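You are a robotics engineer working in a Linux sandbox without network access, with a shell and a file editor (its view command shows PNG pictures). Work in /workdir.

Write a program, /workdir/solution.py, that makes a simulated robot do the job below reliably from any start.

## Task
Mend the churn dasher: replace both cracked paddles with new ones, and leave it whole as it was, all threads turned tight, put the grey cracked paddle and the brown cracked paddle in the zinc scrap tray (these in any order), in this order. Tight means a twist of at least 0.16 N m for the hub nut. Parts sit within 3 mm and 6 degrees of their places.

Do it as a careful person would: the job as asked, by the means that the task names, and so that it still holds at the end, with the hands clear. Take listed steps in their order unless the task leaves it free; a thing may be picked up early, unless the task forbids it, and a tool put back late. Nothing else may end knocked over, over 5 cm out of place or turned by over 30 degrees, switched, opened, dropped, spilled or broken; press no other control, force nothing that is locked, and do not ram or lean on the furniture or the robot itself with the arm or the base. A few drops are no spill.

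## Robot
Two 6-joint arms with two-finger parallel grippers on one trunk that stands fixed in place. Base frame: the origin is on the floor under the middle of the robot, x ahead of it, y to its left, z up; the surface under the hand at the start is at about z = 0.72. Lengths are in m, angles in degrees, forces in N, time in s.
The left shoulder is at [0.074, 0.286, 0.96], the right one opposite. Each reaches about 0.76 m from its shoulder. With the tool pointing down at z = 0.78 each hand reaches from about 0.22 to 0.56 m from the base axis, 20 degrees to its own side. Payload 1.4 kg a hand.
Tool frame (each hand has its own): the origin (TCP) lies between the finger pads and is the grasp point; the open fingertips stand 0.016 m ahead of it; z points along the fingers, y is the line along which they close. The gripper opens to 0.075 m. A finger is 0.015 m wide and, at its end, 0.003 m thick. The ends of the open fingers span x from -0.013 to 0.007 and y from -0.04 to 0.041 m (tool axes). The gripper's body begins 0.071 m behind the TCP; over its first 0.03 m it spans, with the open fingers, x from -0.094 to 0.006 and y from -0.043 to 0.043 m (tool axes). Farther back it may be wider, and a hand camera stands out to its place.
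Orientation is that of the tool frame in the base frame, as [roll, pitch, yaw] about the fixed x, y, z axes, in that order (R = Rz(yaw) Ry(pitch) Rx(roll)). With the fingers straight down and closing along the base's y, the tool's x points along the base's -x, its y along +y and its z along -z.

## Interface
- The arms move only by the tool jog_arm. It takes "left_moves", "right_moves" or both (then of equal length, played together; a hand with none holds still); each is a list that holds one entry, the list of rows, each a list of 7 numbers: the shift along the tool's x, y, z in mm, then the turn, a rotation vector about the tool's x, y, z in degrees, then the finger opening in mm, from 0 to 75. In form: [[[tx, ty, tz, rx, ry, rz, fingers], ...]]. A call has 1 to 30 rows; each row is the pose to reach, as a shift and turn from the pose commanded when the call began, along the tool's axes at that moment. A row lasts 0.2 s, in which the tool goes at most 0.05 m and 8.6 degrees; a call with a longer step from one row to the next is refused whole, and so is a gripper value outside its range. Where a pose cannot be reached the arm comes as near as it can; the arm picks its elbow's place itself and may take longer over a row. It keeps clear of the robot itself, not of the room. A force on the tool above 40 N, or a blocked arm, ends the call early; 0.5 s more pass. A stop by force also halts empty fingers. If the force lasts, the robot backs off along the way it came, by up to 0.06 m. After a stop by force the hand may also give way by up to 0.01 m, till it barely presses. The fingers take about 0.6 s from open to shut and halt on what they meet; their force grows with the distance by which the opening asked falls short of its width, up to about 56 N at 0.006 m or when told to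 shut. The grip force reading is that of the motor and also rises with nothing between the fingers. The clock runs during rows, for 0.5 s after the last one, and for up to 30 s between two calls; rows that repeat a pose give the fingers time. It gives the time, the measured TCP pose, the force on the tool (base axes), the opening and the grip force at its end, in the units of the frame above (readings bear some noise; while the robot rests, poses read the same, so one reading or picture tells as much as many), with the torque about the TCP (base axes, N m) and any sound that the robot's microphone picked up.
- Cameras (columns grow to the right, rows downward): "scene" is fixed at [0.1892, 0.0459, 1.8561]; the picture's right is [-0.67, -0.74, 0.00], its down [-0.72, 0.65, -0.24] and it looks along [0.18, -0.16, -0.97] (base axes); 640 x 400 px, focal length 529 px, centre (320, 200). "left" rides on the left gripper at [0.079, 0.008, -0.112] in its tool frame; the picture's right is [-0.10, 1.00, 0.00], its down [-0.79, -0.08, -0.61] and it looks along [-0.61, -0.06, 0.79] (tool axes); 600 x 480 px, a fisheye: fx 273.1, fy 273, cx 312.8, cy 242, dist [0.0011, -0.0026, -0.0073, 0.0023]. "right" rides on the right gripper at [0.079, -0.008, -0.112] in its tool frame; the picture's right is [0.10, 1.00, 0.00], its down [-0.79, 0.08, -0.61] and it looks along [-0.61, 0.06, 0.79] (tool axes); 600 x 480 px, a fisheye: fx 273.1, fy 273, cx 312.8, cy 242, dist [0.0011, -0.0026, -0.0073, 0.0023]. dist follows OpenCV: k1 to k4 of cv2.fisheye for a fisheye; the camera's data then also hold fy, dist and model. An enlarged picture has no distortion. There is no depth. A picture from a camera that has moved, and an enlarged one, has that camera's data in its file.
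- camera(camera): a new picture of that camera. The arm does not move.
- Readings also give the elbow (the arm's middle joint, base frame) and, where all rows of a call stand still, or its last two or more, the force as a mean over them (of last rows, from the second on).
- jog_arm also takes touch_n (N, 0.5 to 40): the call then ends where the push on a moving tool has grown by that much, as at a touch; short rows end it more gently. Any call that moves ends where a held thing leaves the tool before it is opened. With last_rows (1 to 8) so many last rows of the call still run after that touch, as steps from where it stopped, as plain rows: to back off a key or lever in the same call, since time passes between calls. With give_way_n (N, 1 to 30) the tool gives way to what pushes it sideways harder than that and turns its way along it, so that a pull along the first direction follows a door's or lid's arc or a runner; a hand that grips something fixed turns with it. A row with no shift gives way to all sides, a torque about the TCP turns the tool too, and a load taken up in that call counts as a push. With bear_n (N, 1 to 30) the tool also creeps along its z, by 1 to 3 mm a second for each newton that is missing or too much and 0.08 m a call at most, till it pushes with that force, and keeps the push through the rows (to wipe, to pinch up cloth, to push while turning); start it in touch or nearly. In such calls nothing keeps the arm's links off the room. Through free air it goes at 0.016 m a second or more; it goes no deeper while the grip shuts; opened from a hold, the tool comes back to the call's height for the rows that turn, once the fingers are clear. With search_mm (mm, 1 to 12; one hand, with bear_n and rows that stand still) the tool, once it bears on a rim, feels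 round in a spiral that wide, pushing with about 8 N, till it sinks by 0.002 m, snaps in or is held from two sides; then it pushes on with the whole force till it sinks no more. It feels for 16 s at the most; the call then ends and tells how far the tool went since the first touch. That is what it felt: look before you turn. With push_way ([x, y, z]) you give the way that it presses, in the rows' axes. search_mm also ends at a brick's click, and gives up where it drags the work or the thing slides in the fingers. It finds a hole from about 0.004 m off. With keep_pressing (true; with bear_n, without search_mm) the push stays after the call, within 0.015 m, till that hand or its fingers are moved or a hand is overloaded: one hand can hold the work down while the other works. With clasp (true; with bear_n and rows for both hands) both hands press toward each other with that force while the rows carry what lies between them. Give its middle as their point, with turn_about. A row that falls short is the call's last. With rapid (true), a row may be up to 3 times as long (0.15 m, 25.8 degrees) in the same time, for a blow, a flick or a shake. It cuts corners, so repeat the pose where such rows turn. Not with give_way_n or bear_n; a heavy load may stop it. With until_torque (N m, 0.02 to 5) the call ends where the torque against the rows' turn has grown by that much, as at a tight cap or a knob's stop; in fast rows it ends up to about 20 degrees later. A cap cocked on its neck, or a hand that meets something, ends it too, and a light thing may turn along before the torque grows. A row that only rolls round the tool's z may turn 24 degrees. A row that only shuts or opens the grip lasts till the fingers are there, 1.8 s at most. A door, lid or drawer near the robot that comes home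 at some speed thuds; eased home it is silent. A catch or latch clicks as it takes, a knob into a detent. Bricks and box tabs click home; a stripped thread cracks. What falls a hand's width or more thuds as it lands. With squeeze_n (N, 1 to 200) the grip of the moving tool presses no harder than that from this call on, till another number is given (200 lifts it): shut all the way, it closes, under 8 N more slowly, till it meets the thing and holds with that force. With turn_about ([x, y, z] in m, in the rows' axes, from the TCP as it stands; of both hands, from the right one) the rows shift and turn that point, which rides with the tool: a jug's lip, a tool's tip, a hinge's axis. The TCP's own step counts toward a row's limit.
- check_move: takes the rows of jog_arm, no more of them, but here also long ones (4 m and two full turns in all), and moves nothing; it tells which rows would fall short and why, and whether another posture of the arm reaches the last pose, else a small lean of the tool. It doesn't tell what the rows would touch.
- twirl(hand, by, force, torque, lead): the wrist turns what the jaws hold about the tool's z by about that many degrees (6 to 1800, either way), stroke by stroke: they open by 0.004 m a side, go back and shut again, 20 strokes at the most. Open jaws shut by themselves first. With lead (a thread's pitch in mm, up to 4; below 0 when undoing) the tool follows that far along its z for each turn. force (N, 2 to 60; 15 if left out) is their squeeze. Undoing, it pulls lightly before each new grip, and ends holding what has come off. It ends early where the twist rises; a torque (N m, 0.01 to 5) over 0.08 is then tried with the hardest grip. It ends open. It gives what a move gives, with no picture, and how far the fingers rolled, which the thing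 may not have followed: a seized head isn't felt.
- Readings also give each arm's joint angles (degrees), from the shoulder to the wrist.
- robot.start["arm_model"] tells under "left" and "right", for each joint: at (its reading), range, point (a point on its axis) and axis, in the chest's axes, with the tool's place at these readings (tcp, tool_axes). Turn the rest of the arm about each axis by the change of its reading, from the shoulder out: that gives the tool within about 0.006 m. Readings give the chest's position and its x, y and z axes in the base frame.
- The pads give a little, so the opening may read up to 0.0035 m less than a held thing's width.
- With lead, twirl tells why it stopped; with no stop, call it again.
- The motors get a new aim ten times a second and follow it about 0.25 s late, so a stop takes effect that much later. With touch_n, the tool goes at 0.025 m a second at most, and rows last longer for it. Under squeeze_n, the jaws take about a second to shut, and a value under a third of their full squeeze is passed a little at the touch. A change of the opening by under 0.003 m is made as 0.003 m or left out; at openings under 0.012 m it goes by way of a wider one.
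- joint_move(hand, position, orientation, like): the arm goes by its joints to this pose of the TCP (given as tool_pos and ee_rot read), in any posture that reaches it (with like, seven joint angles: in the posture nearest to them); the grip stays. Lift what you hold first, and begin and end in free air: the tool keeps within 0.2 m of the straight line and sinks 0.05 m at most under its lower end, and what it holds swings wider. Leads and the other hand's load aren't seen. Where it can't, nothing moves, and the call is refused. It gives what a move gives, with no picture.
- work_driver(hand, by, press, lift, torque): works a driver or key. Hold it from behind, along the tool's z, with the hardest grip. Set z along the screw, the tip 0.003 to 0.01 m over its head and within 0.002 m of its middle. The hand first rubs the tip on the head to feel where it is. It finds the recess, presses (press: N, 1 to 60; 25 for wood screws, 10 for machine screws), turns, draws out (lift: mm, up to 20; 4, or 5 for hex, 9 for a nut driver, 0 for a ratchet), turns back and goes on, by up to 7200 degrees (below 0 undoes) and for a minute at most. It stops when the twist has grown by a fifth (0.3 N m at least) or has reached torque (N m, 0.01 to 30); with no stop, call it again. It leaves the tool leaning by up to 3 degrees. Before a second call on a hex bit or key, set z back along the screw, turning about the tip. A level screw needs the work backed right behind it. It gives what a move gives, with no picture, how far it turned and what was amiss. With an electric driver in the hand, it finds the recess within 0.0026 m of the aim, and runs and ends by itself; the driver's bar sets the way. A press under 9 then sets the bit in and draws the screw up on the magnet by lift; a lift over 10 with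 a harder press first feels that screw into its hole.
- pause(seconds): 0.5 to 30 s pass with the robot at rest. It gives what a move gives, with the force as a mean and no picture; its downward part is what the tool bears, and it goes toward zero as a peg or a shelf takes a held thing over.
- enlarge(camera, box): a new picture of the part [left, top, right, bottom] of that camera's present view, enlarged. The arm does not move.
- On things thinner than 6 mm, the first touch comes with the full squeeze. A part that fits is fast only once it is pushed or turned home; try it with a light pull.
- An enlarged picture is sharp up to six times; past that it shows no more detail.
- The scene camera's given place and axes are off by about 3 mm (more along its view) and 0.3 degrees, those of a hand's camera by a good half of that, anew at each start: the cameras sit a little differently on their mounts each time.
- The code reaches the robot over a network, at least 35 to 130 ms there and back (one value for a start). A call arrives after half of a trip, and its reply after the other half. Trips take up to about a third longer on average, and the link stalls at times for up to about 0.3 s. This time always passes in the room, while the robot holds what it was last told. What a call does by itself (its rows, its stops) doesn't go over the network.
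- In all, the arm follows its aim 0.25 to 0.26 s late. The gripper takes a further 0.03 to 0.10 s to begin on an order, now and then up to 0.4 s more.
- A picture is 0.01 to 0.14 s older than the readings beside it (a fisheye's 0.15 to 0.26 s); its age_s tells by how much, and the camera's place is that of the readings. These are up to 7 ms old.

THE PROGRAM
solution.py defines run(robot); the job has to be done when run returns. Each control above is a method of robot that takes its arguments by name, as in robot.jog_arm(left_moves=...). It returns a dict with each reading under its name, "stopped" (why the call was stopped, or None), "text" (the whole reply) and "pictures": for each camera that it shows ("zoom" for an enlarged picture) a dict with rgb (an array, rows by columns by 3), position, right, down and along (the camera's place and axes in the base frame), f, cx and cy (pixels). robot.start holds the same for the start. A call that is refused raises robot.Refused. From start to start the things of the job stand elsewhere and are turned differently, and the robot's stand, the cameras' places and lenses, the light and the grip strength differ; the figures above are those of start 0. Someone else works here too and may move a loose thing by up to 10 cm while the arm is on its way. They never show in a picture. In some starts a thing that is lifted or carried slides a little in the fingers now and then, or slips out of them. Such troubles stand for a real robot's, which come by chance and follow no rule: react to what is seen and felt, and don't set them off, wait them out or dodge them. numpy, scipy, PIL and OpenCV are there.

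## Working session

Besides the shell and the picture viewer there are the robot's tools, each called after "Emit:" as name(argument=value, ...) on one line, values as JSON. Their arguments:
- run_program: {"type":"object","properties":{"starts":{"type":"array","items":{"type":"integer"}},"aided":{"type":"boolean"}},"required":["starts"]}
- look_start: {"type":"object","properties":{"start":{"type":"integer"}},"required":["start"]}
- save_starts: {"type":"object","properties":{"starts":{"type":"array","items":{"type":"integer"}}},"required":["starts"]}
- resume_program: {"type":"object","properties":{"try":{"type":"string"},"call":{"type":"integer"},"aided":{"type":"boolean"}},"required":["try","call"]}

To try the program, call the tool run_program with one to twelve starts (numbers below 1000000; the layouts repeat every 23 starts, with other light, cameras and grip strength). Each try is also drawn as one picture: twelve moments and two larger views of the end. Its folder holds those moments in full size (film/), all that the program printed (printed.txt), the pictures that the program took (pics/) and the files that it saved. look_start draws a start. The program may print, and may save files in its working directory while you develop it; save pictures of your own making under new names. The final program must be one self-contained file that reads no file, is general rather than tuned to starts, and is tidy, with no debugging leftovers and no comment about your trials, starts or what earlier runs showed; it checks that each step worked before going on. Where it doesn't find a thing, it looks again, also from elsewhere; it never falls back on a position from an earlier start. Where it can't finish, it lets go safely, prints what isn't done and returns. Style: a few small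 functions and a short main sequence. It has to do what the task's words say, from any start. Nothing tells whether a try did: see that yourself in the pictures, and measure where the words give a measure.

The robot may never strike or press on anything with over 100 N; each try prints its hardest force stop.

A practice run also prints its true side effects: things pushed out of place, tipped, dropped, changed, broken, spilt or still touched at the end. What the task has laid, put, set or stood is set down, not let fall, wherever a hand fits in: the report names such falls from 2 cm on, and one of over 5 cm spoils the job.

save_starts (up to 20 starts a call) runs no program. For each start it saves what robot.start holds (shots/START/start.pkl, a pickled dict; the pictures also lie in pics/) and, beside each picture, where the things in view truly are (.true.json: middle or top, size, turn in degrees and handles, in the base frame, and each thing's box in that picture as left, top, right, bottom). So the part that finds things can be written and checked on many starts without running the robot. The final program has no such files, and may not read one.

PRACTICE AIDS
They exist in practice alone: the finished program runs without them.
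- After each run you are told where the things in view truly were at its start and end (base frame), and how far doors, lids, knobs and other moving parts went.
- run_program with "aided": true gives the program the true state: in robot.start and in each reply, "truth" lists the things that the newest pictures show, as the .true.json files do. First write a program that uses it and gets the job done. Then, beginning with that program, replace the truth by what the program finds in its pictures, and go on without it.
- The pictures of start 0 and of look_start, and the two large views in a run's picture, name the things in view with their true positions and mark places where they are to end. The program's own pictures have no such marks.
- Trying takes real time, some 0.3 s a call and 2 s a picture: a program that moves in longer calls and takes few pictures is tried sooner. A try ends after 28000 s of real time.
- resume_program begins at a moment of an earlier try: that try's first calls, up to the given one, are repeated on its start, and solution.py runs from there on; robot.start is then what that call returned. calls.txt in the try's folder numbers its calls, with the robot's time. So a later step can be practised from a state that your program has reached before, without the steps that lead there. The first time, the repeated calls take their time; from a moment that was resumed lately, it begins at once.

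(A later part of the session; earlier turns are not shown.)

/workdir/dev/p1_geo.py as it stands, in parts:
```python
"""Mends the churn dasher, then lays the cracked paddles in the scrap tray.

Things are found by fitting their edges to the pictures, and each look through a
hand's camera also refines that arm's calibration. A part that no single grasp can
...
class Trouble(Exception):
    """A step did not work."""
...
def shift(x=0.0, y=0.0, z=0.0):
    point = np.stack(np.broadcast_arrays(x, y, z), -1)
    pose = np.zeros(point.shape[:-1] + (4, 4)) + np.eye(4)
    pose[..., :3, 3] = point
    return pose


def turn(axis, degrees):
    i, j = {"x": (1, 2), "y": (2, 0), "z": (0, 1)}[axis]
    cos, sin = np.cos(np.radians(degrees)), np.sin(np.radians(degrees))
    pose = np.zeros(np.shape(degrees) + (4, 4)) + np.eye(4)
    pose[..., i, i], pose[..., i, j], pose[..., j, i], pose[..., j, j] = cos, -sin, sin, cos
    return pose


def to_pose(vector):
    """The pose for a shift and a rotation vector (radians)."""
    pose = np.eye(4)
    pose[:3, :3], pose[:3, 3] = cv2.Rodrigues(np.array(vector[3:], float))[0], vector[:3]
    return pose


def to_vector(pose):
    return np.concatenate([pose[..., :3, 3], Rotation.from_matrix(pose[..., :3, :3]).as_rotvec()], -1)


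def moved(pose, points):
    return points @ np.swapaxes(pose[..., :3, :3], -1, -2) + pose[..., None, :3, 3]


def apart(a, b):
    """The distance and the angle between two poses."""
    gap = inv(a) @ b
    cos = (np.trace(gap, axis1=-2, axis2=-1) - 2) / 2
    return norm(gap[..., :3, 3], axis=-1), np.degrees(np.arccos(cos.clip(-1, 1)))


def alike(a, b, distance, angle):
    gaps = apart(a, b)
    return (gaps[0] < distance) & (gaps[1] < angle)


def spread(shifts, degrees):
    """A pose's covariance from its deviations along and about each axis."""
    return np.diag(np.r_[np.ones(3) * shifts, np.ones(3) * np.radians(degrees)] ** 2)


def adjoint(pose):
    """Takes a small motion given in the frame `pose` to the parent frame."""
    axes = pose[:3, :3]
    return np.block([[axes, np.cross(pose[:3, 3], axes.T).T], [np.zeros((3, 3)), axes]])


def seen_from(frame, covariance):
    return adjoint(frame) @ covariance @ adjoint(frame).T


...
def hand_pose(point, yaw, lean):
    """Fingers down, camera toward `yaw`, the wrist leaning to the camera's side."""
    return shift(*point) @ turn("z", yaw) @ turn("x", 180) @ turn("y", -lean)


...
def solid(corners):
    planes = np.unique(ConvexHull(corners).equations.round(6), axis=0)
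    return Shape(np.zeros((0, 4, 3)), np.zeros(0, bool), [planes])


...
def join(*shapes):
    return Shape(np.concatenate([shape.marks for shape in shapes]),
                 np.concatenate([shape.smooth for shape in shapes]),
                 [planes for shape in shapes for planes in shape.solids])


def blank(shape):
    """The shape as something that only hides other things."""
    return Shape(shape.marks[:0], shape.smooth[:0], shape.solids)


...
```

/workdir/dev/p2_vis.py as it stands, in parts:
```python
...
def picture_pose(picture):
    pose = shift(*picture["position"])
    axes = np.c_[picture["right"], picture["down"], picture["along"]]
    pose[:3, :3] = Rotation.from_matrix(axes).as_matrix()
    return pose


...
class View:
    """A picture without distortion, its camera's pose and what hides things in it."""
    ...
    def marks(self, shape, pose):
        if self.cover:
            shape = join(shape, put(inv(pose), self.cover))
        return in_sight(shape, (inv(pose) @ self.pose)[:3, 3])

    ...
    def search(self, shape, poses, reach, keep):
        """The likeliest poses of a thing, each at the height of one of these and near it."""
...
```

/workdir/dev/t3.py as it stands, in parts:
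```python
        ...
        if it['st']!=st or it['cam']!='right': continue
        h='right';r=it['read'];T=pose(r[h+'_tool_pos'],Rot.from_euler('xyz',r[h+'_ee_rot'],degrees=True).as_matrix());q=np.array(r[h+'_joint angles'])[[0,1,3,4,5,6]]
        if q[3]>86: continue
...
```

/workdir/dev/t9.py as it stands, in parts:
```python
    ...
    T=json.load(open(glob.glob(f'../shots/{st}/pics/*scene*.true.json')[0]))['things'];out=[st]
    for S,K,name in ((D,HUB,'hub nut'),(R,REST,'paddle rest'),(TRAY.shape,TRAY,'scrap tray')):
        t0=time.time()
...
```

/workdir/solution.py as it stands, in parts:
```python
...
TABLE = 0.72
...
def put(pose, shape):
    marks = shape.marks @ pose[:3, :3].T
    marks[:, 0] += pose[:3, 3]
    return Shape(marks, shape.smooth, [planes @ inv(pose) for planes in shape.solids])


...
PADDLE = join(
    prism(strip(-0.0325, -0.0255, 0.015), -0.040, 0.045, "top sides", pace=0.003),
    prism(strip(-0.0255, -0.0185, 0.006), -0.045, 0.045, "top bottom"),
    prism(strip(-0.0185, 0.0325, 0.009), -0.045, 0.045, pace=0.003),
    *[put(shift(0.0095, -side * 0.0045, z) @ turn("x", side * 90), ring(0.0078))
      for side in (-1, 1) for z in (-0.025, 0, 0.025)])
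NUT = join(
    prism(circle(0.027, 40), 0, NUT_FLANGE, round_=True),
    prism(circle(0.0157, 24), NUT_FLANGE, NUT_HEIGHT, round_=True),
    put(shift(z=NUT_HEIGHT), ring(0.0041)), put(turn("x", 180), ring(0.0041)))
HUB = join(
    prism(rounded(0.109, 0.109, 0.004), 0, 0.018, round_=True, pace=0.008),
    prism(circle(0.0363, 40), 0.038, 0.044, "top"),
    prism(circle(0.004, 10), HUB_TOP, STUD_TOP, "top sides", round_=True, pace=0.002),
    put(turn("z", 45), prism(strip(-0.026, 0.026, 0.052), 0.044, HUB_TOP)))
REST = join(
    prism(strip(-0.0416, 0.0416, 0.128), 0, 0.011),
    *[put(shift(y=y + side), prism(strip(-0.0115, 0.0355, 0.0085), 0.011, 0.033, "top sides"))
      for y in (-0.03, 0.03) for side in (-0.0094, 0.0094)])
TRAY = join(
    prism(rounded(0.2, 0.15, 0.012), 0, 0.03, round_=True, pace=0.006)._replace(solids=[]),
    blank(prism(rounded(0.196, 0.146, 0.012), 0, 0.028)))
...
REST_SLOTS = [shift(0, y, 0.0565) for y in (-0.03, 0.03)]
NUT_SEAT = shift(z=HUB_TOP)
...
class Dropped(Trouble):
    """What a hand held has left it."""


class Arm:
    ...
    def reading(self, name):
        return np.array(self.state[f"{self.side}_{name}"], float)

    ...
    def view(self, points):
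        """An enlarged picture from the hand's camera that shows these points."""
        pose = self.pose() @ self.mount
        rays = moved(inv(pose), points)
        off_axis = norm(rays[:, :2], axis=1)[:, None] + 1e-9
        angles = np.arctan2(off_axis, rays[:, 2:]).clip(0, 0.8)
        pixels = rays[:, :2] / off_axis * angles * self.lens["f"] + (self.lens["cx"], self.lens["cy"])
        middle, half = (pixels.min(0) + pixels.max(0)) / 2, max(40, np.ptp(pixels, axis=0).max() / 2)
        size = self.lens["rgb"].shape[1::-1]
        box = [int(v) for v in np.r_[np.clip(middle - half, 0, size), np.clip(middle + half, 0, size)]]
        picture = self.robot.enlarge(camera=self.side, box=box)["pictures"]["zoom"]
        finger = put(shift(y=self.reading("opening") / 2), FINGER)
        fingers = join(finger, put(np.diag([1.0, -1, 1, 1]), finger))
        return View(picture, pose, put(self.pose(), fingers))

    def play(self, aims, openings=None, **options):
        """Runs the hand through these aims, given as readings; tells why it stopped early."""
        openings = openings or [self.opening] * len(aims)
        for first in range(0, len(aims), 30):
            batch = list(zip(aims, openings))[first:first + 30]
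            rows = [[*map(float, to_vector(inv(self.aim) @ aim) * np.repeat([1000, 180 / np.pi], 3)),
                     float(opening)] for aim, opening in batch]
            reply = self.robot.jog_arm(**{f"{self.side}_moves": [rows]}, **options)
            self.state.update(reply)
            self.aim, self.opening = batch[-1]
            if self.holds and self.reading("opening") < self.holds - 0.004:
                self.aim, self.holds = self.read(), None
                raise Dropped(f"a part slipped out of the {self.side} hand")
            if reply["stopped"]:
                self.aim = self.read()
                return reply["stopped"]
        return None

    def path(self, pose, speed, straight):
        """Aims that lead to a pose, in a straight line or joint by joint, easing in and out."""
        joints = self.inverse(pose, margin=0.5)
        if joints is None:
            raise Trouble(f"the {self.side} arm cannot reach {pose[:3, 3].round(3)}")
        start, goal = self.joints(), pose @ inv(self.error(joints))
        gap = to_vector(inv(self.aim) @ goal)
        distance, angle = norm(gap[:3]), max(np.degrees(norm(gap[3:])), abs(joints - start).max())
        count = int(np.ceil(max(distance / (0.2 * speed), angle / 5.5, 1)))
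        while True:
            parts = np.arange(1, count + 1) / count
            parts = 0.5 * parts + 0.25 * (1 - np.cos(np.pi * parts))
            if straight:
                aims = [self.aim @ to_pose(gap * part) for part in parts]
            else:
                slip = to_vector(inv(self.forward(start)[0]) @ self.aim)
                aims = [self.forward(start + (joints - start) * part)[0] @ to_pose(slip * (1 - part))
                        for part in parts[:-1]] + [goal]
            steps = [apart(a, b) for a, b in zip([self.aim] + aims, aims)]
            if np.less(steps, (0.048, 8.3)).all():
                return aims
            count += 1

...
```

```bash
cd /workdir/dev; cat > p3_arm.py <<'E'


# ---------------------------------------------------------------- arms

UPPER_ARM, FOREARM, WRIST, TOOL = 0.264, 0.2522, 0.0741, np.array([0.044, 0.0, 0.166])
LIMITS = np.array([(-140, 140), (-88, 118), (14, 161), (-74, 102), (-88, 88), (-118, 118)])
# balls (x, y, z, radius) that stand for a finger, and for the rest of the hand
FINGER_BALLS = np.array([(x, thickness / 2, z, thickness / 2) for z, back, thickness in [
    (0.004, -0.008, 0.004), (-0.014, -0.02, 0.007), (-0.034, -0.04, 0.014), (-0.058, -0.075, 0.02)]
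    for x in (0.005 - thickness / 2, back)])
HAND_BALLS = np.array(
    [(x, y, -0.076, 0.006) for x in (-0.09, -0.044, 0.002) for y in (-0.04, 0.04)]
    + [(-0.044, 0, -0.12, 0.055), (-0.044, 0, -0.175, 0.05), (-0.044, 0, -0.24, 0.055),
       (0.035, 0, -0.13, 0.018), (0.082, 0, -0.12, 0.03)])
FINGER = solid([(0.007, -0.0005, 0.017), (-0.003, -0.0005, 0.017), (0.007, 0.004, 0.017),
                (0.008, -0.0005, -0.07), (0.008, 0.02, -0.06), (-0.08, 0, -0.07), (-0.08, 0.012, -0.07)])
PLAY = spread(0.0007, 0.2)
Sight = namedtuple("Sight", "anchor joints seen covariance")


def hand_balls(opening):
    finger = FINGER_BALLS + (0, opening / 2000, 0, 0)
    return np.r_[finger, finger * (1, -1, 1, 1), HAND_BALLS]


class Dropped(Trouble):
    """What a hand held has left it."""


class Arm:
    """One arm. Its poses and joint angles are true ones: readings corrected by the calibration."""

    def __init__(self, robot, side, state):
        self.robot, self.side, self.state = robot, side, state
        self.sign = 1 if side == "left" else -1
        self.shoulder = np.array([0.06, 0.3 * self.sign, 0.96])
        self.lens = robot.start["pictures"][side]
        self.given_mount = inv(self.read()) @ picture_pose(self.lens)
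        self.offsets, self.mount, self.sights = np.zeros(6), self.given_mount, []
        self.home = hand_pose((0.24, 0.5 * self.sign, 0.98), 180 + 30 * self.sign, 0)
        self.command, self.lag, self.opening, self.holds = self.read(), np.zeros(6), 75, None

    def reading(self, name):
        return np.array(self.state[f"{self.side}_{name}"], float)

    def read(self):
        pose = shift(*self.reading("tool_pos"))
        pose[:3, :3] = Rotation.from_euler("xyz", self.reading("ee_rot"), degrees=True).as_matrix()
        return pose

    @property
    def joints(self):
        return self.inverse(self.read()) + self.offsets

    @property
    def pose(self):
        return self.forward(self.joints)

    def forward(self, joints):
        yaw, shoulder, elbow, wrist, side, roll = np.moveaxis(joints, -1, 0)
        return (shift(*self.shoulder) @ turn("z", yaw) @ shift(0.02) @ turn("y", shoulder)
                @ shift(z=UPPER_ARM) @ turn("y", elbow) @ shift(z=FOREARM) @ turn("y", wrist)
                @ shift(z=WRIST) @ turn("x", side) @ turn("z", roll) @ shift(*TOOL))

    def inverse(self, pose):
        x, y, z = np.moveaxis(pose[..., :3, 3] - pose[..., :3, :3] @ TOOL - self.shoulder, -1, 0)
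        yaw = np.arctan2(y, x)
        axes = turn("z", -np.degrees(yaw)) @ pose
        pitch = np.arctan2(axes[..., 0, 2], axes[..., 2, 2]) % (2 * np.pi)
        out, up = np.hypot(x, y) - 0.02 - WRIST * np.sin(pitch), z - WRIST * np.cos(pitch)
        cos = (out ** 2 + up ** 2 - UPPER_ARM ** 2 - FOREARM ** 2) / (2 * UPPER_ARM * FOREARM)
        elbow = np.arccos(cos.clip(-1, 1))
        shoulder = np.arctan2(out, up) - np.arctan2(FOREARM * np.sin(elbow), UPPER_ARM + FOREARM * cos)
        return np.degrees(np.stack([
            yaw, shoulder, elbow, pitch - shoulder - elbow, -np.arcsin(axes[..., 1, 2].clip(-1, 1)),
            np.arctan2(axes[..., 1, 0], axes[..., 1, 1])], -1))

    def margin(self, pose):
        """How far the joints stay from their limits; below 0 the pose is out of reach."""
        low, high = LIMITS[:, 0] + self.offsets.clip(0), LIMITS[:, 1] + self.offsets.clip(None, 0)
        joints = self.inverse(pose)
        return np.minimum(joints - low, high - joints).min(-1)

    def jacobian(self, joints):
        """The tool's motion in its own frame for each joint's turn, in radians."""
        return to_vector(inv(self.forward(joints)) @ self.forward(joints + np.degrees(1e-4) * np.eye(6))).T / 1e-4

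    def calibrate(self, anchor, seen, covariance):
        """Refits the joints' offsets and the camera's mount to all sights of things on the table."""
        self.sights.append(Sight(anchor, self.joints - self.offsets, seen, covariance))
        anchors = list(dict.fromkeys(id(sight.anchor) for sight in self.sights))
        deviations = np.r_[np.radians([1, 1.5, 1.5, 3, 3, 4]), [0.0015] * 3, np.radians([0.25] * 3),
                           [0.01, 0.01, 0.05] * len(anchors)]
        tip = np.zeros((3, len(deviations)))
        tip[:, :6] = self.jacobian(self.sights[0].joints)[:3] / 0.003
        stiffness, values = np.diag(deviations ** -2.0) + tip.T @ tip, np.zeros(len(deviations))
        for _ in range(3):
            information, pull = stiffness.copy(), -stiffness @ values
            for sight in self.sights:
                joints = sight.joints + np.degrees(values[:6])
                in_tool = self.given_mount @ to_pose(values[6:12]) @ sight.seen
                first = 12 + 3 * anchors.index(id(sight.anchor))
                x, y, yaw = values[first:first + 3]
                slopes = np.zeros((6, len(values)))
                slopes[:, :6] = adjoint(inv(in_tool)) @ self.jacobian(joints)
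                slopes[:, 6:12] = adjoint(inv(sight.seen))
                slopes[[0, 1, 5], range(first, first + 3)] = -1
                gap = inv(self.forward(joints) @ in_tool) @ sight.anchor @ to_pose((x, y, 0, 0, 0, yaw))
                weighted = slopes.T @ inv(sight.covariance + seen_from(inv(in_tool), PLAY))
                information, pull = information + weighted @ slopes, pull + weighted @ to_vector(gap)
            values = values + solve(information, pull)
        self.offsets, self.mount = np.degrees(values[:6]), self.given_mount @ to_pose(values[6:12])

    def view(self, points, cover):
        """An enlarged picture from the hand's camera that shows these points."""
        pose = self.pose @ self.mount
        rays = moved(inv(pose), points)
        off_axis = norm(rays[:, :2], axis=1)[:, None] + 1e-9
        angles = np.arctan2(off_axis, rays[:, 2:]).clip(0, 0.8)
        pixels = rays[:, :2] / off_axis * angles * self.lens["f"] + (self.lens["cx"], self.lens["cy"])
        middle, half = (pixels.min(0) + pixels.max(0)) / 2, np.ptp(pixels, axis=0).max() / 2 + 12
        size = self.lens["rgb"].shape[1::-1]
        box = [int(v) for v in np.r_[np.clip(middle - half, 0, size), np.clip(middle + half, 0, size)]]
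        picture = self.robot.enlarge(camera=self.side, box=box)["pictures"]["zoom"]
        finger = put(shift(y=self.reading("opening") / 2), FINGER)
        fingers = join(finger, put(np.diag([1.0, -1, 1, 1]), finger))
        return View(picture, pose, join(put(self.pose, fingers), *cover))

    def play(self, aims, opening=None, **options):
        """Commands these poses, a row each; tells why the call stopped early, if it did."""
        if opening is not None:
            self.opening = opening
        for first in range(0, len(aims), 30):
            steps = to_vector(inv(self.command) @ aims[first:first + 30]) * np.repeat([1e3, 180 / np.pi], 3)
            rows = [step + [self.opening] for step in steps.tolist()]
            self.state.update(self.robot.jog_arm(**{f"{self.side}_moves": [rows]}, **options))
            stopped = self.state["stopped"]
            self.command = self.read() if stopped else aims[first + len(rows) - 1]
            if self.holds and self.reading("opening") < self.holds - 0.004:
                self.holds = None
                raise Dropped(f"a part slipped out of the {self.side} hand")
            if stopped:
                return stopped
        return None

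    def follow(self, joints, opening=None, **options):
        """Runs through these joint angles, a row each."""
        return self.play(self.forward(joints - self.offsets + self.lag), opening, **options)

    def push(self, pose, speed=0.06, **options):
        """Aims straight at a pose, whatever the hand bears against."""
        if self.margin(pose) < -2:
            raise Trouble(f"the {self.side} arm cannot reach {pose[:3, 3].round(3)}")
        goal = self.forward(self.inverse(pose) - self.offsets + self.lag)
        distance, angle = apart(self.command, goal)
        count = int(max(distance / (0.2 * speed), angle / 6)) + 1
        step = to_vector(inv(self.command) @ goal) / count
        return self.play(np.array([self.command @ to_pose(step * (k + 1)) for k in range(count)]), **options)

    def move(self, pose, speed=0.06, within=0.002, tries=3):
        """Goes straight to a pose and makes up for the joints' lag."""
        for _ in range(tries):
            self.lag = self.inverse(self.command) - self.inverse(self.read())
            if self.push(pose, speed):
                raise Trouble(f"the {self.side} hand met something")
            if alike(self.pose, pose, within, 1000 * within):
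                return

    def swing(self, path, opening=None):
        """Runs along a finely sampled path of joint angles, easing in and out."""
        self.lag = np.zeros(6)
        poses = self.forward(path)
        distances, angles = apart(poses[:-1], poses[1:])
        rows = np.maximum(np.maximum(distances / 0.04, angles / 13), abs(np.diff(path, axis=0)).max(1) / 15)
        along = np.r_[0, np.cumsum(rows + 1e-6)]
        parts = np.linspace(0, 1, int(1.3 * along[-1]) + 3)[1:]
        parts = (parts - 0.3 * np.sin(2 * np.pi * parts) / (2 * np.pi)) * along[-1]
        joints = np.transpose([np.interp(parts, along, column) for column in path.T])
        if self.follow(joints, opening, rapid=True):
            raise Trouble(f"the {self.side} arm was stopped: {self.state['stopped']}")

    def fingers(self, opening):
        """Sets the fingers and gives the opening that they reach."""
        self.holds = None
        self.play(self.command[None], opening)
        return self.reading("opening")

    def go_home(self):
        angles = Rotation.from_matrix(self.home[:3, :3]).as_euler("xyz", degrees=True)
        self.state.update(self.robot.joint_move(
            hand=self.side, position=self.home[:3, 3].tolist(), orientation=angles.tolist()))
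        self.command = self.read() if self.state["stopped"] else self.home
E
cat > p4_job.py <<'E'


# ---------------------------------------------------------------- the bench

BACK = shift(z=-0.05)
SURE = 0.33


class Thing:
    """Something of a kind. Its place is relative to its base: another thing, a hand or None."""

    def __init__(self, name, kind, place=None, base=None):
        self.name, self.kind, self.place, self.base = name, kind, place, base
        self.anchor, self.lost = None, place is None

    @property
    def pose(self):
        return self.base.pose @ self.place if self.base else self.place

    def attach(self, base, pose):
        self.base, self.place, self.lost = base, inv(base.pose) @ pose if base else pose, False

    def points(self):
        """Points on its first box, in its own frame."""
        pose, half = self.kind.boxes[0]
        return moved(pose, np.array(list(product((-1, 0, 1), repeat=3))) * half)


def level(kind, pose):
    """The nearest pose in which a thing of this kind rests on the table."""
    stance = kind.stances[np.argmax(kind.stances[:, 2, :3] @ pose[2, :3])]
    axes = pose @ inv(stance)
    return shift(*pose[:2, 3], TABLE) @ turn("z", np.degrees(np.arctan2(axes[1, 0], axes[0, 0]))) @ stance


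class Bench:
    """What stands on the table, and how to see it and to move among it."""

    def __init__(self, robot):
        self.robot, state = robot, dict(robot.start)
        self.arms = [Arm(robot, side, state) for side in ("right", "left")]
        self.hub, self.rest = Thing("dasher", HUB), Thing("paddle rest", REST)
        self.tray, self.nut = Thing("scrap tray", TRAY), Thing("hub nut", NUT, NUT_SEAT, self.hub)
        self.fitted = [Thing("paddle", PADDLE, slot, self.hub) for slot in HUB_SLOTS]
        self.new = [Thing("new paddle", PADDLE, slot, self.rest) for slot in REST_SLOTS]
        self.things = [self.hub, self.rest, self.tray, self.nut, *self.fitted, *self.new]

    def parts(self, base):
        return [thing for thing in self.things if thing.base is base and not thing.lost]

    def others(self, *skip):
        return [thing for thing in self.things if thing not in skip and thing.base not in skip
                and not thing.lost and not getattr(thing.base, "lost", False)]

    def shape(self, thing):
        return join(thing.kind.shape, *[put(part.place, part.kind.shape) for part in self.parts(thing)])

    def cover(self, thing):
        return [put(other.pose, blank(other.kind.shape)) for other in self.others(thing)]

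    def clearance(self, poses, balls, obstacles, table=True):
        """How far these balls stay from the obstacles and the robot's stand, for each pose."""
        points = moved(poses, balls[:, :3]).astype(np.float32)
        gaps = np.minimum(points[..., 2] - TABLE if table else 1, points[..., 0] - 0.13)
        for thing in obstacles:
            for pose, half in thing.kind.boxes:
                local = abs(moved(inv(thing.pose @ pose).astype(np.float32), points))
                outside = np.maximum(local[..., 0] - half[0], local[..., 1] - half[1])
                gaps = np.minimum(gaps, np.maximum(outside, local[..., 2] - half[2]))
        return (gaps - balls[:, 3]).min(-1)

    def travel(self, arm, pose, opening=None):
        """Takes a hand to a pose on the lowest arc that keeps clear, with the other arm out of the way."""
        for other in self.arms:
            if other is not arm and pose is not arm.home and not alike(other.pose, other.home, 0.04, 20):
                self.travel(other, other.home)
        if arm.margin(pose) < 0:
            raise Trouble(f"the {arm.side} arm cannot reach {pose[:3, 3].round(3)}")
        balls = np.concatenate([hand_balls(max(opening or 0, 1000 * arm.reading("opening")))] + [
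            np.c_[moved(part.place, part.points()), np.zeros(27)] for part in self.parts(arm)])
        start, goal = arm.inverse(arm.command) + arm.offsets, arm.inverse(pose)
        parts = np.linspace(0, 1, 60)[:, None]
        lifts = np.arange(0, 45, 4)[:, None, None] * np.eye(6)[1]
        paths = start + (goal - start) * parts ** 2 * (3 - 2 * parts) - lifts * (1 - (2 * parts - 1) ** 4)
        gaps = self.clearance(arm.forward(paths), balls, self.others(arm))
        costs = ((1 - gaps / 0.035).clip(0) ** 3).sum(1) + 0.1 * np.arange(len(paths))
        arm.swing(paths[costs.argmin()], opening)

    def overlook(self, arm, thing, side=0):
        """Brings a hand's camera over a thing, turned by `side` from the arm's own direction."""
        x, y = thing.pose[:2, 3] - arm.shoulder[:2]
        yaw, top = np.degrees(np.arctan2(-y, -x)) + side, moved(thing.pose, self.shape(thing).marks[:, 0])[:, 2].max()
        for lean, back in product((20, 35, 50, 5), (0.06, 0.1, 0.16, 0.24)):
            pose = hand_pose((*thing.pose[:2, 3], top), yaw, lean) @ shift(z=-back)
            if arm.margin(pose) > 7 and self.clearance(pose, hand_balls(75), self.others(arm)) > 0.03:
                return self.travel(arm, pose, None if arm.holds else 75)
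        raise Trouble(f"the {arm.side} hand cannot get a view of the {thing.name}")

    def look(self, arm, thing, reach=0.02, turns=(0,)):
        """Finds a thing near where it is thought to be, with a hand's camera."""
        shape, pose = self.shape(thing), thing.pose
        points = moved(pose, shape.marks[::10, 0])
        view = arm.view(np.concatenate([points + (x, y, 0) for x in (-reach, reach) for y in (-reach, reach)]) , self.cover(thing))
        doubt = spread(0.0015, 0.7) if arm.sights else spread(0.004, 3.5)
        middle = shift(*pose[:3, 3])
        poses = [pose] + view.search(shape, middle @ turn("z", turns) @ inv(middle) @ pose, reach, 4)
        fit = max((view.fit(shape, start, seen_from(inv(start) @ arm.pose, doubt) + seen_from(
            inv(start) @ middle, spread((0.004, 0.004, 0.0005), (0.5, 0.5, 4)))) for start in poses),
            key=lambda fit: fit.score)
        if fit.score < SURE:
            return None
        seen = inv(view.pose) @ fit.pose
        if thing in (self.hub, self.rest) and fit.score > 0.42:
            if thing.anchor is None or not alike(thing.pose, fit.pose, 0.008, 4):
                thing.anchor = level(thing.kind, fit.pose) if arm.sights else level(thing.kind, fit.pose)
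            arm.calibrate(thing.anchor, seen, fit.covariance)
        thing.attach(thing.base, arm.pose @ arm.mount @ seen)
        return view
E
```

```text
(no output)
```

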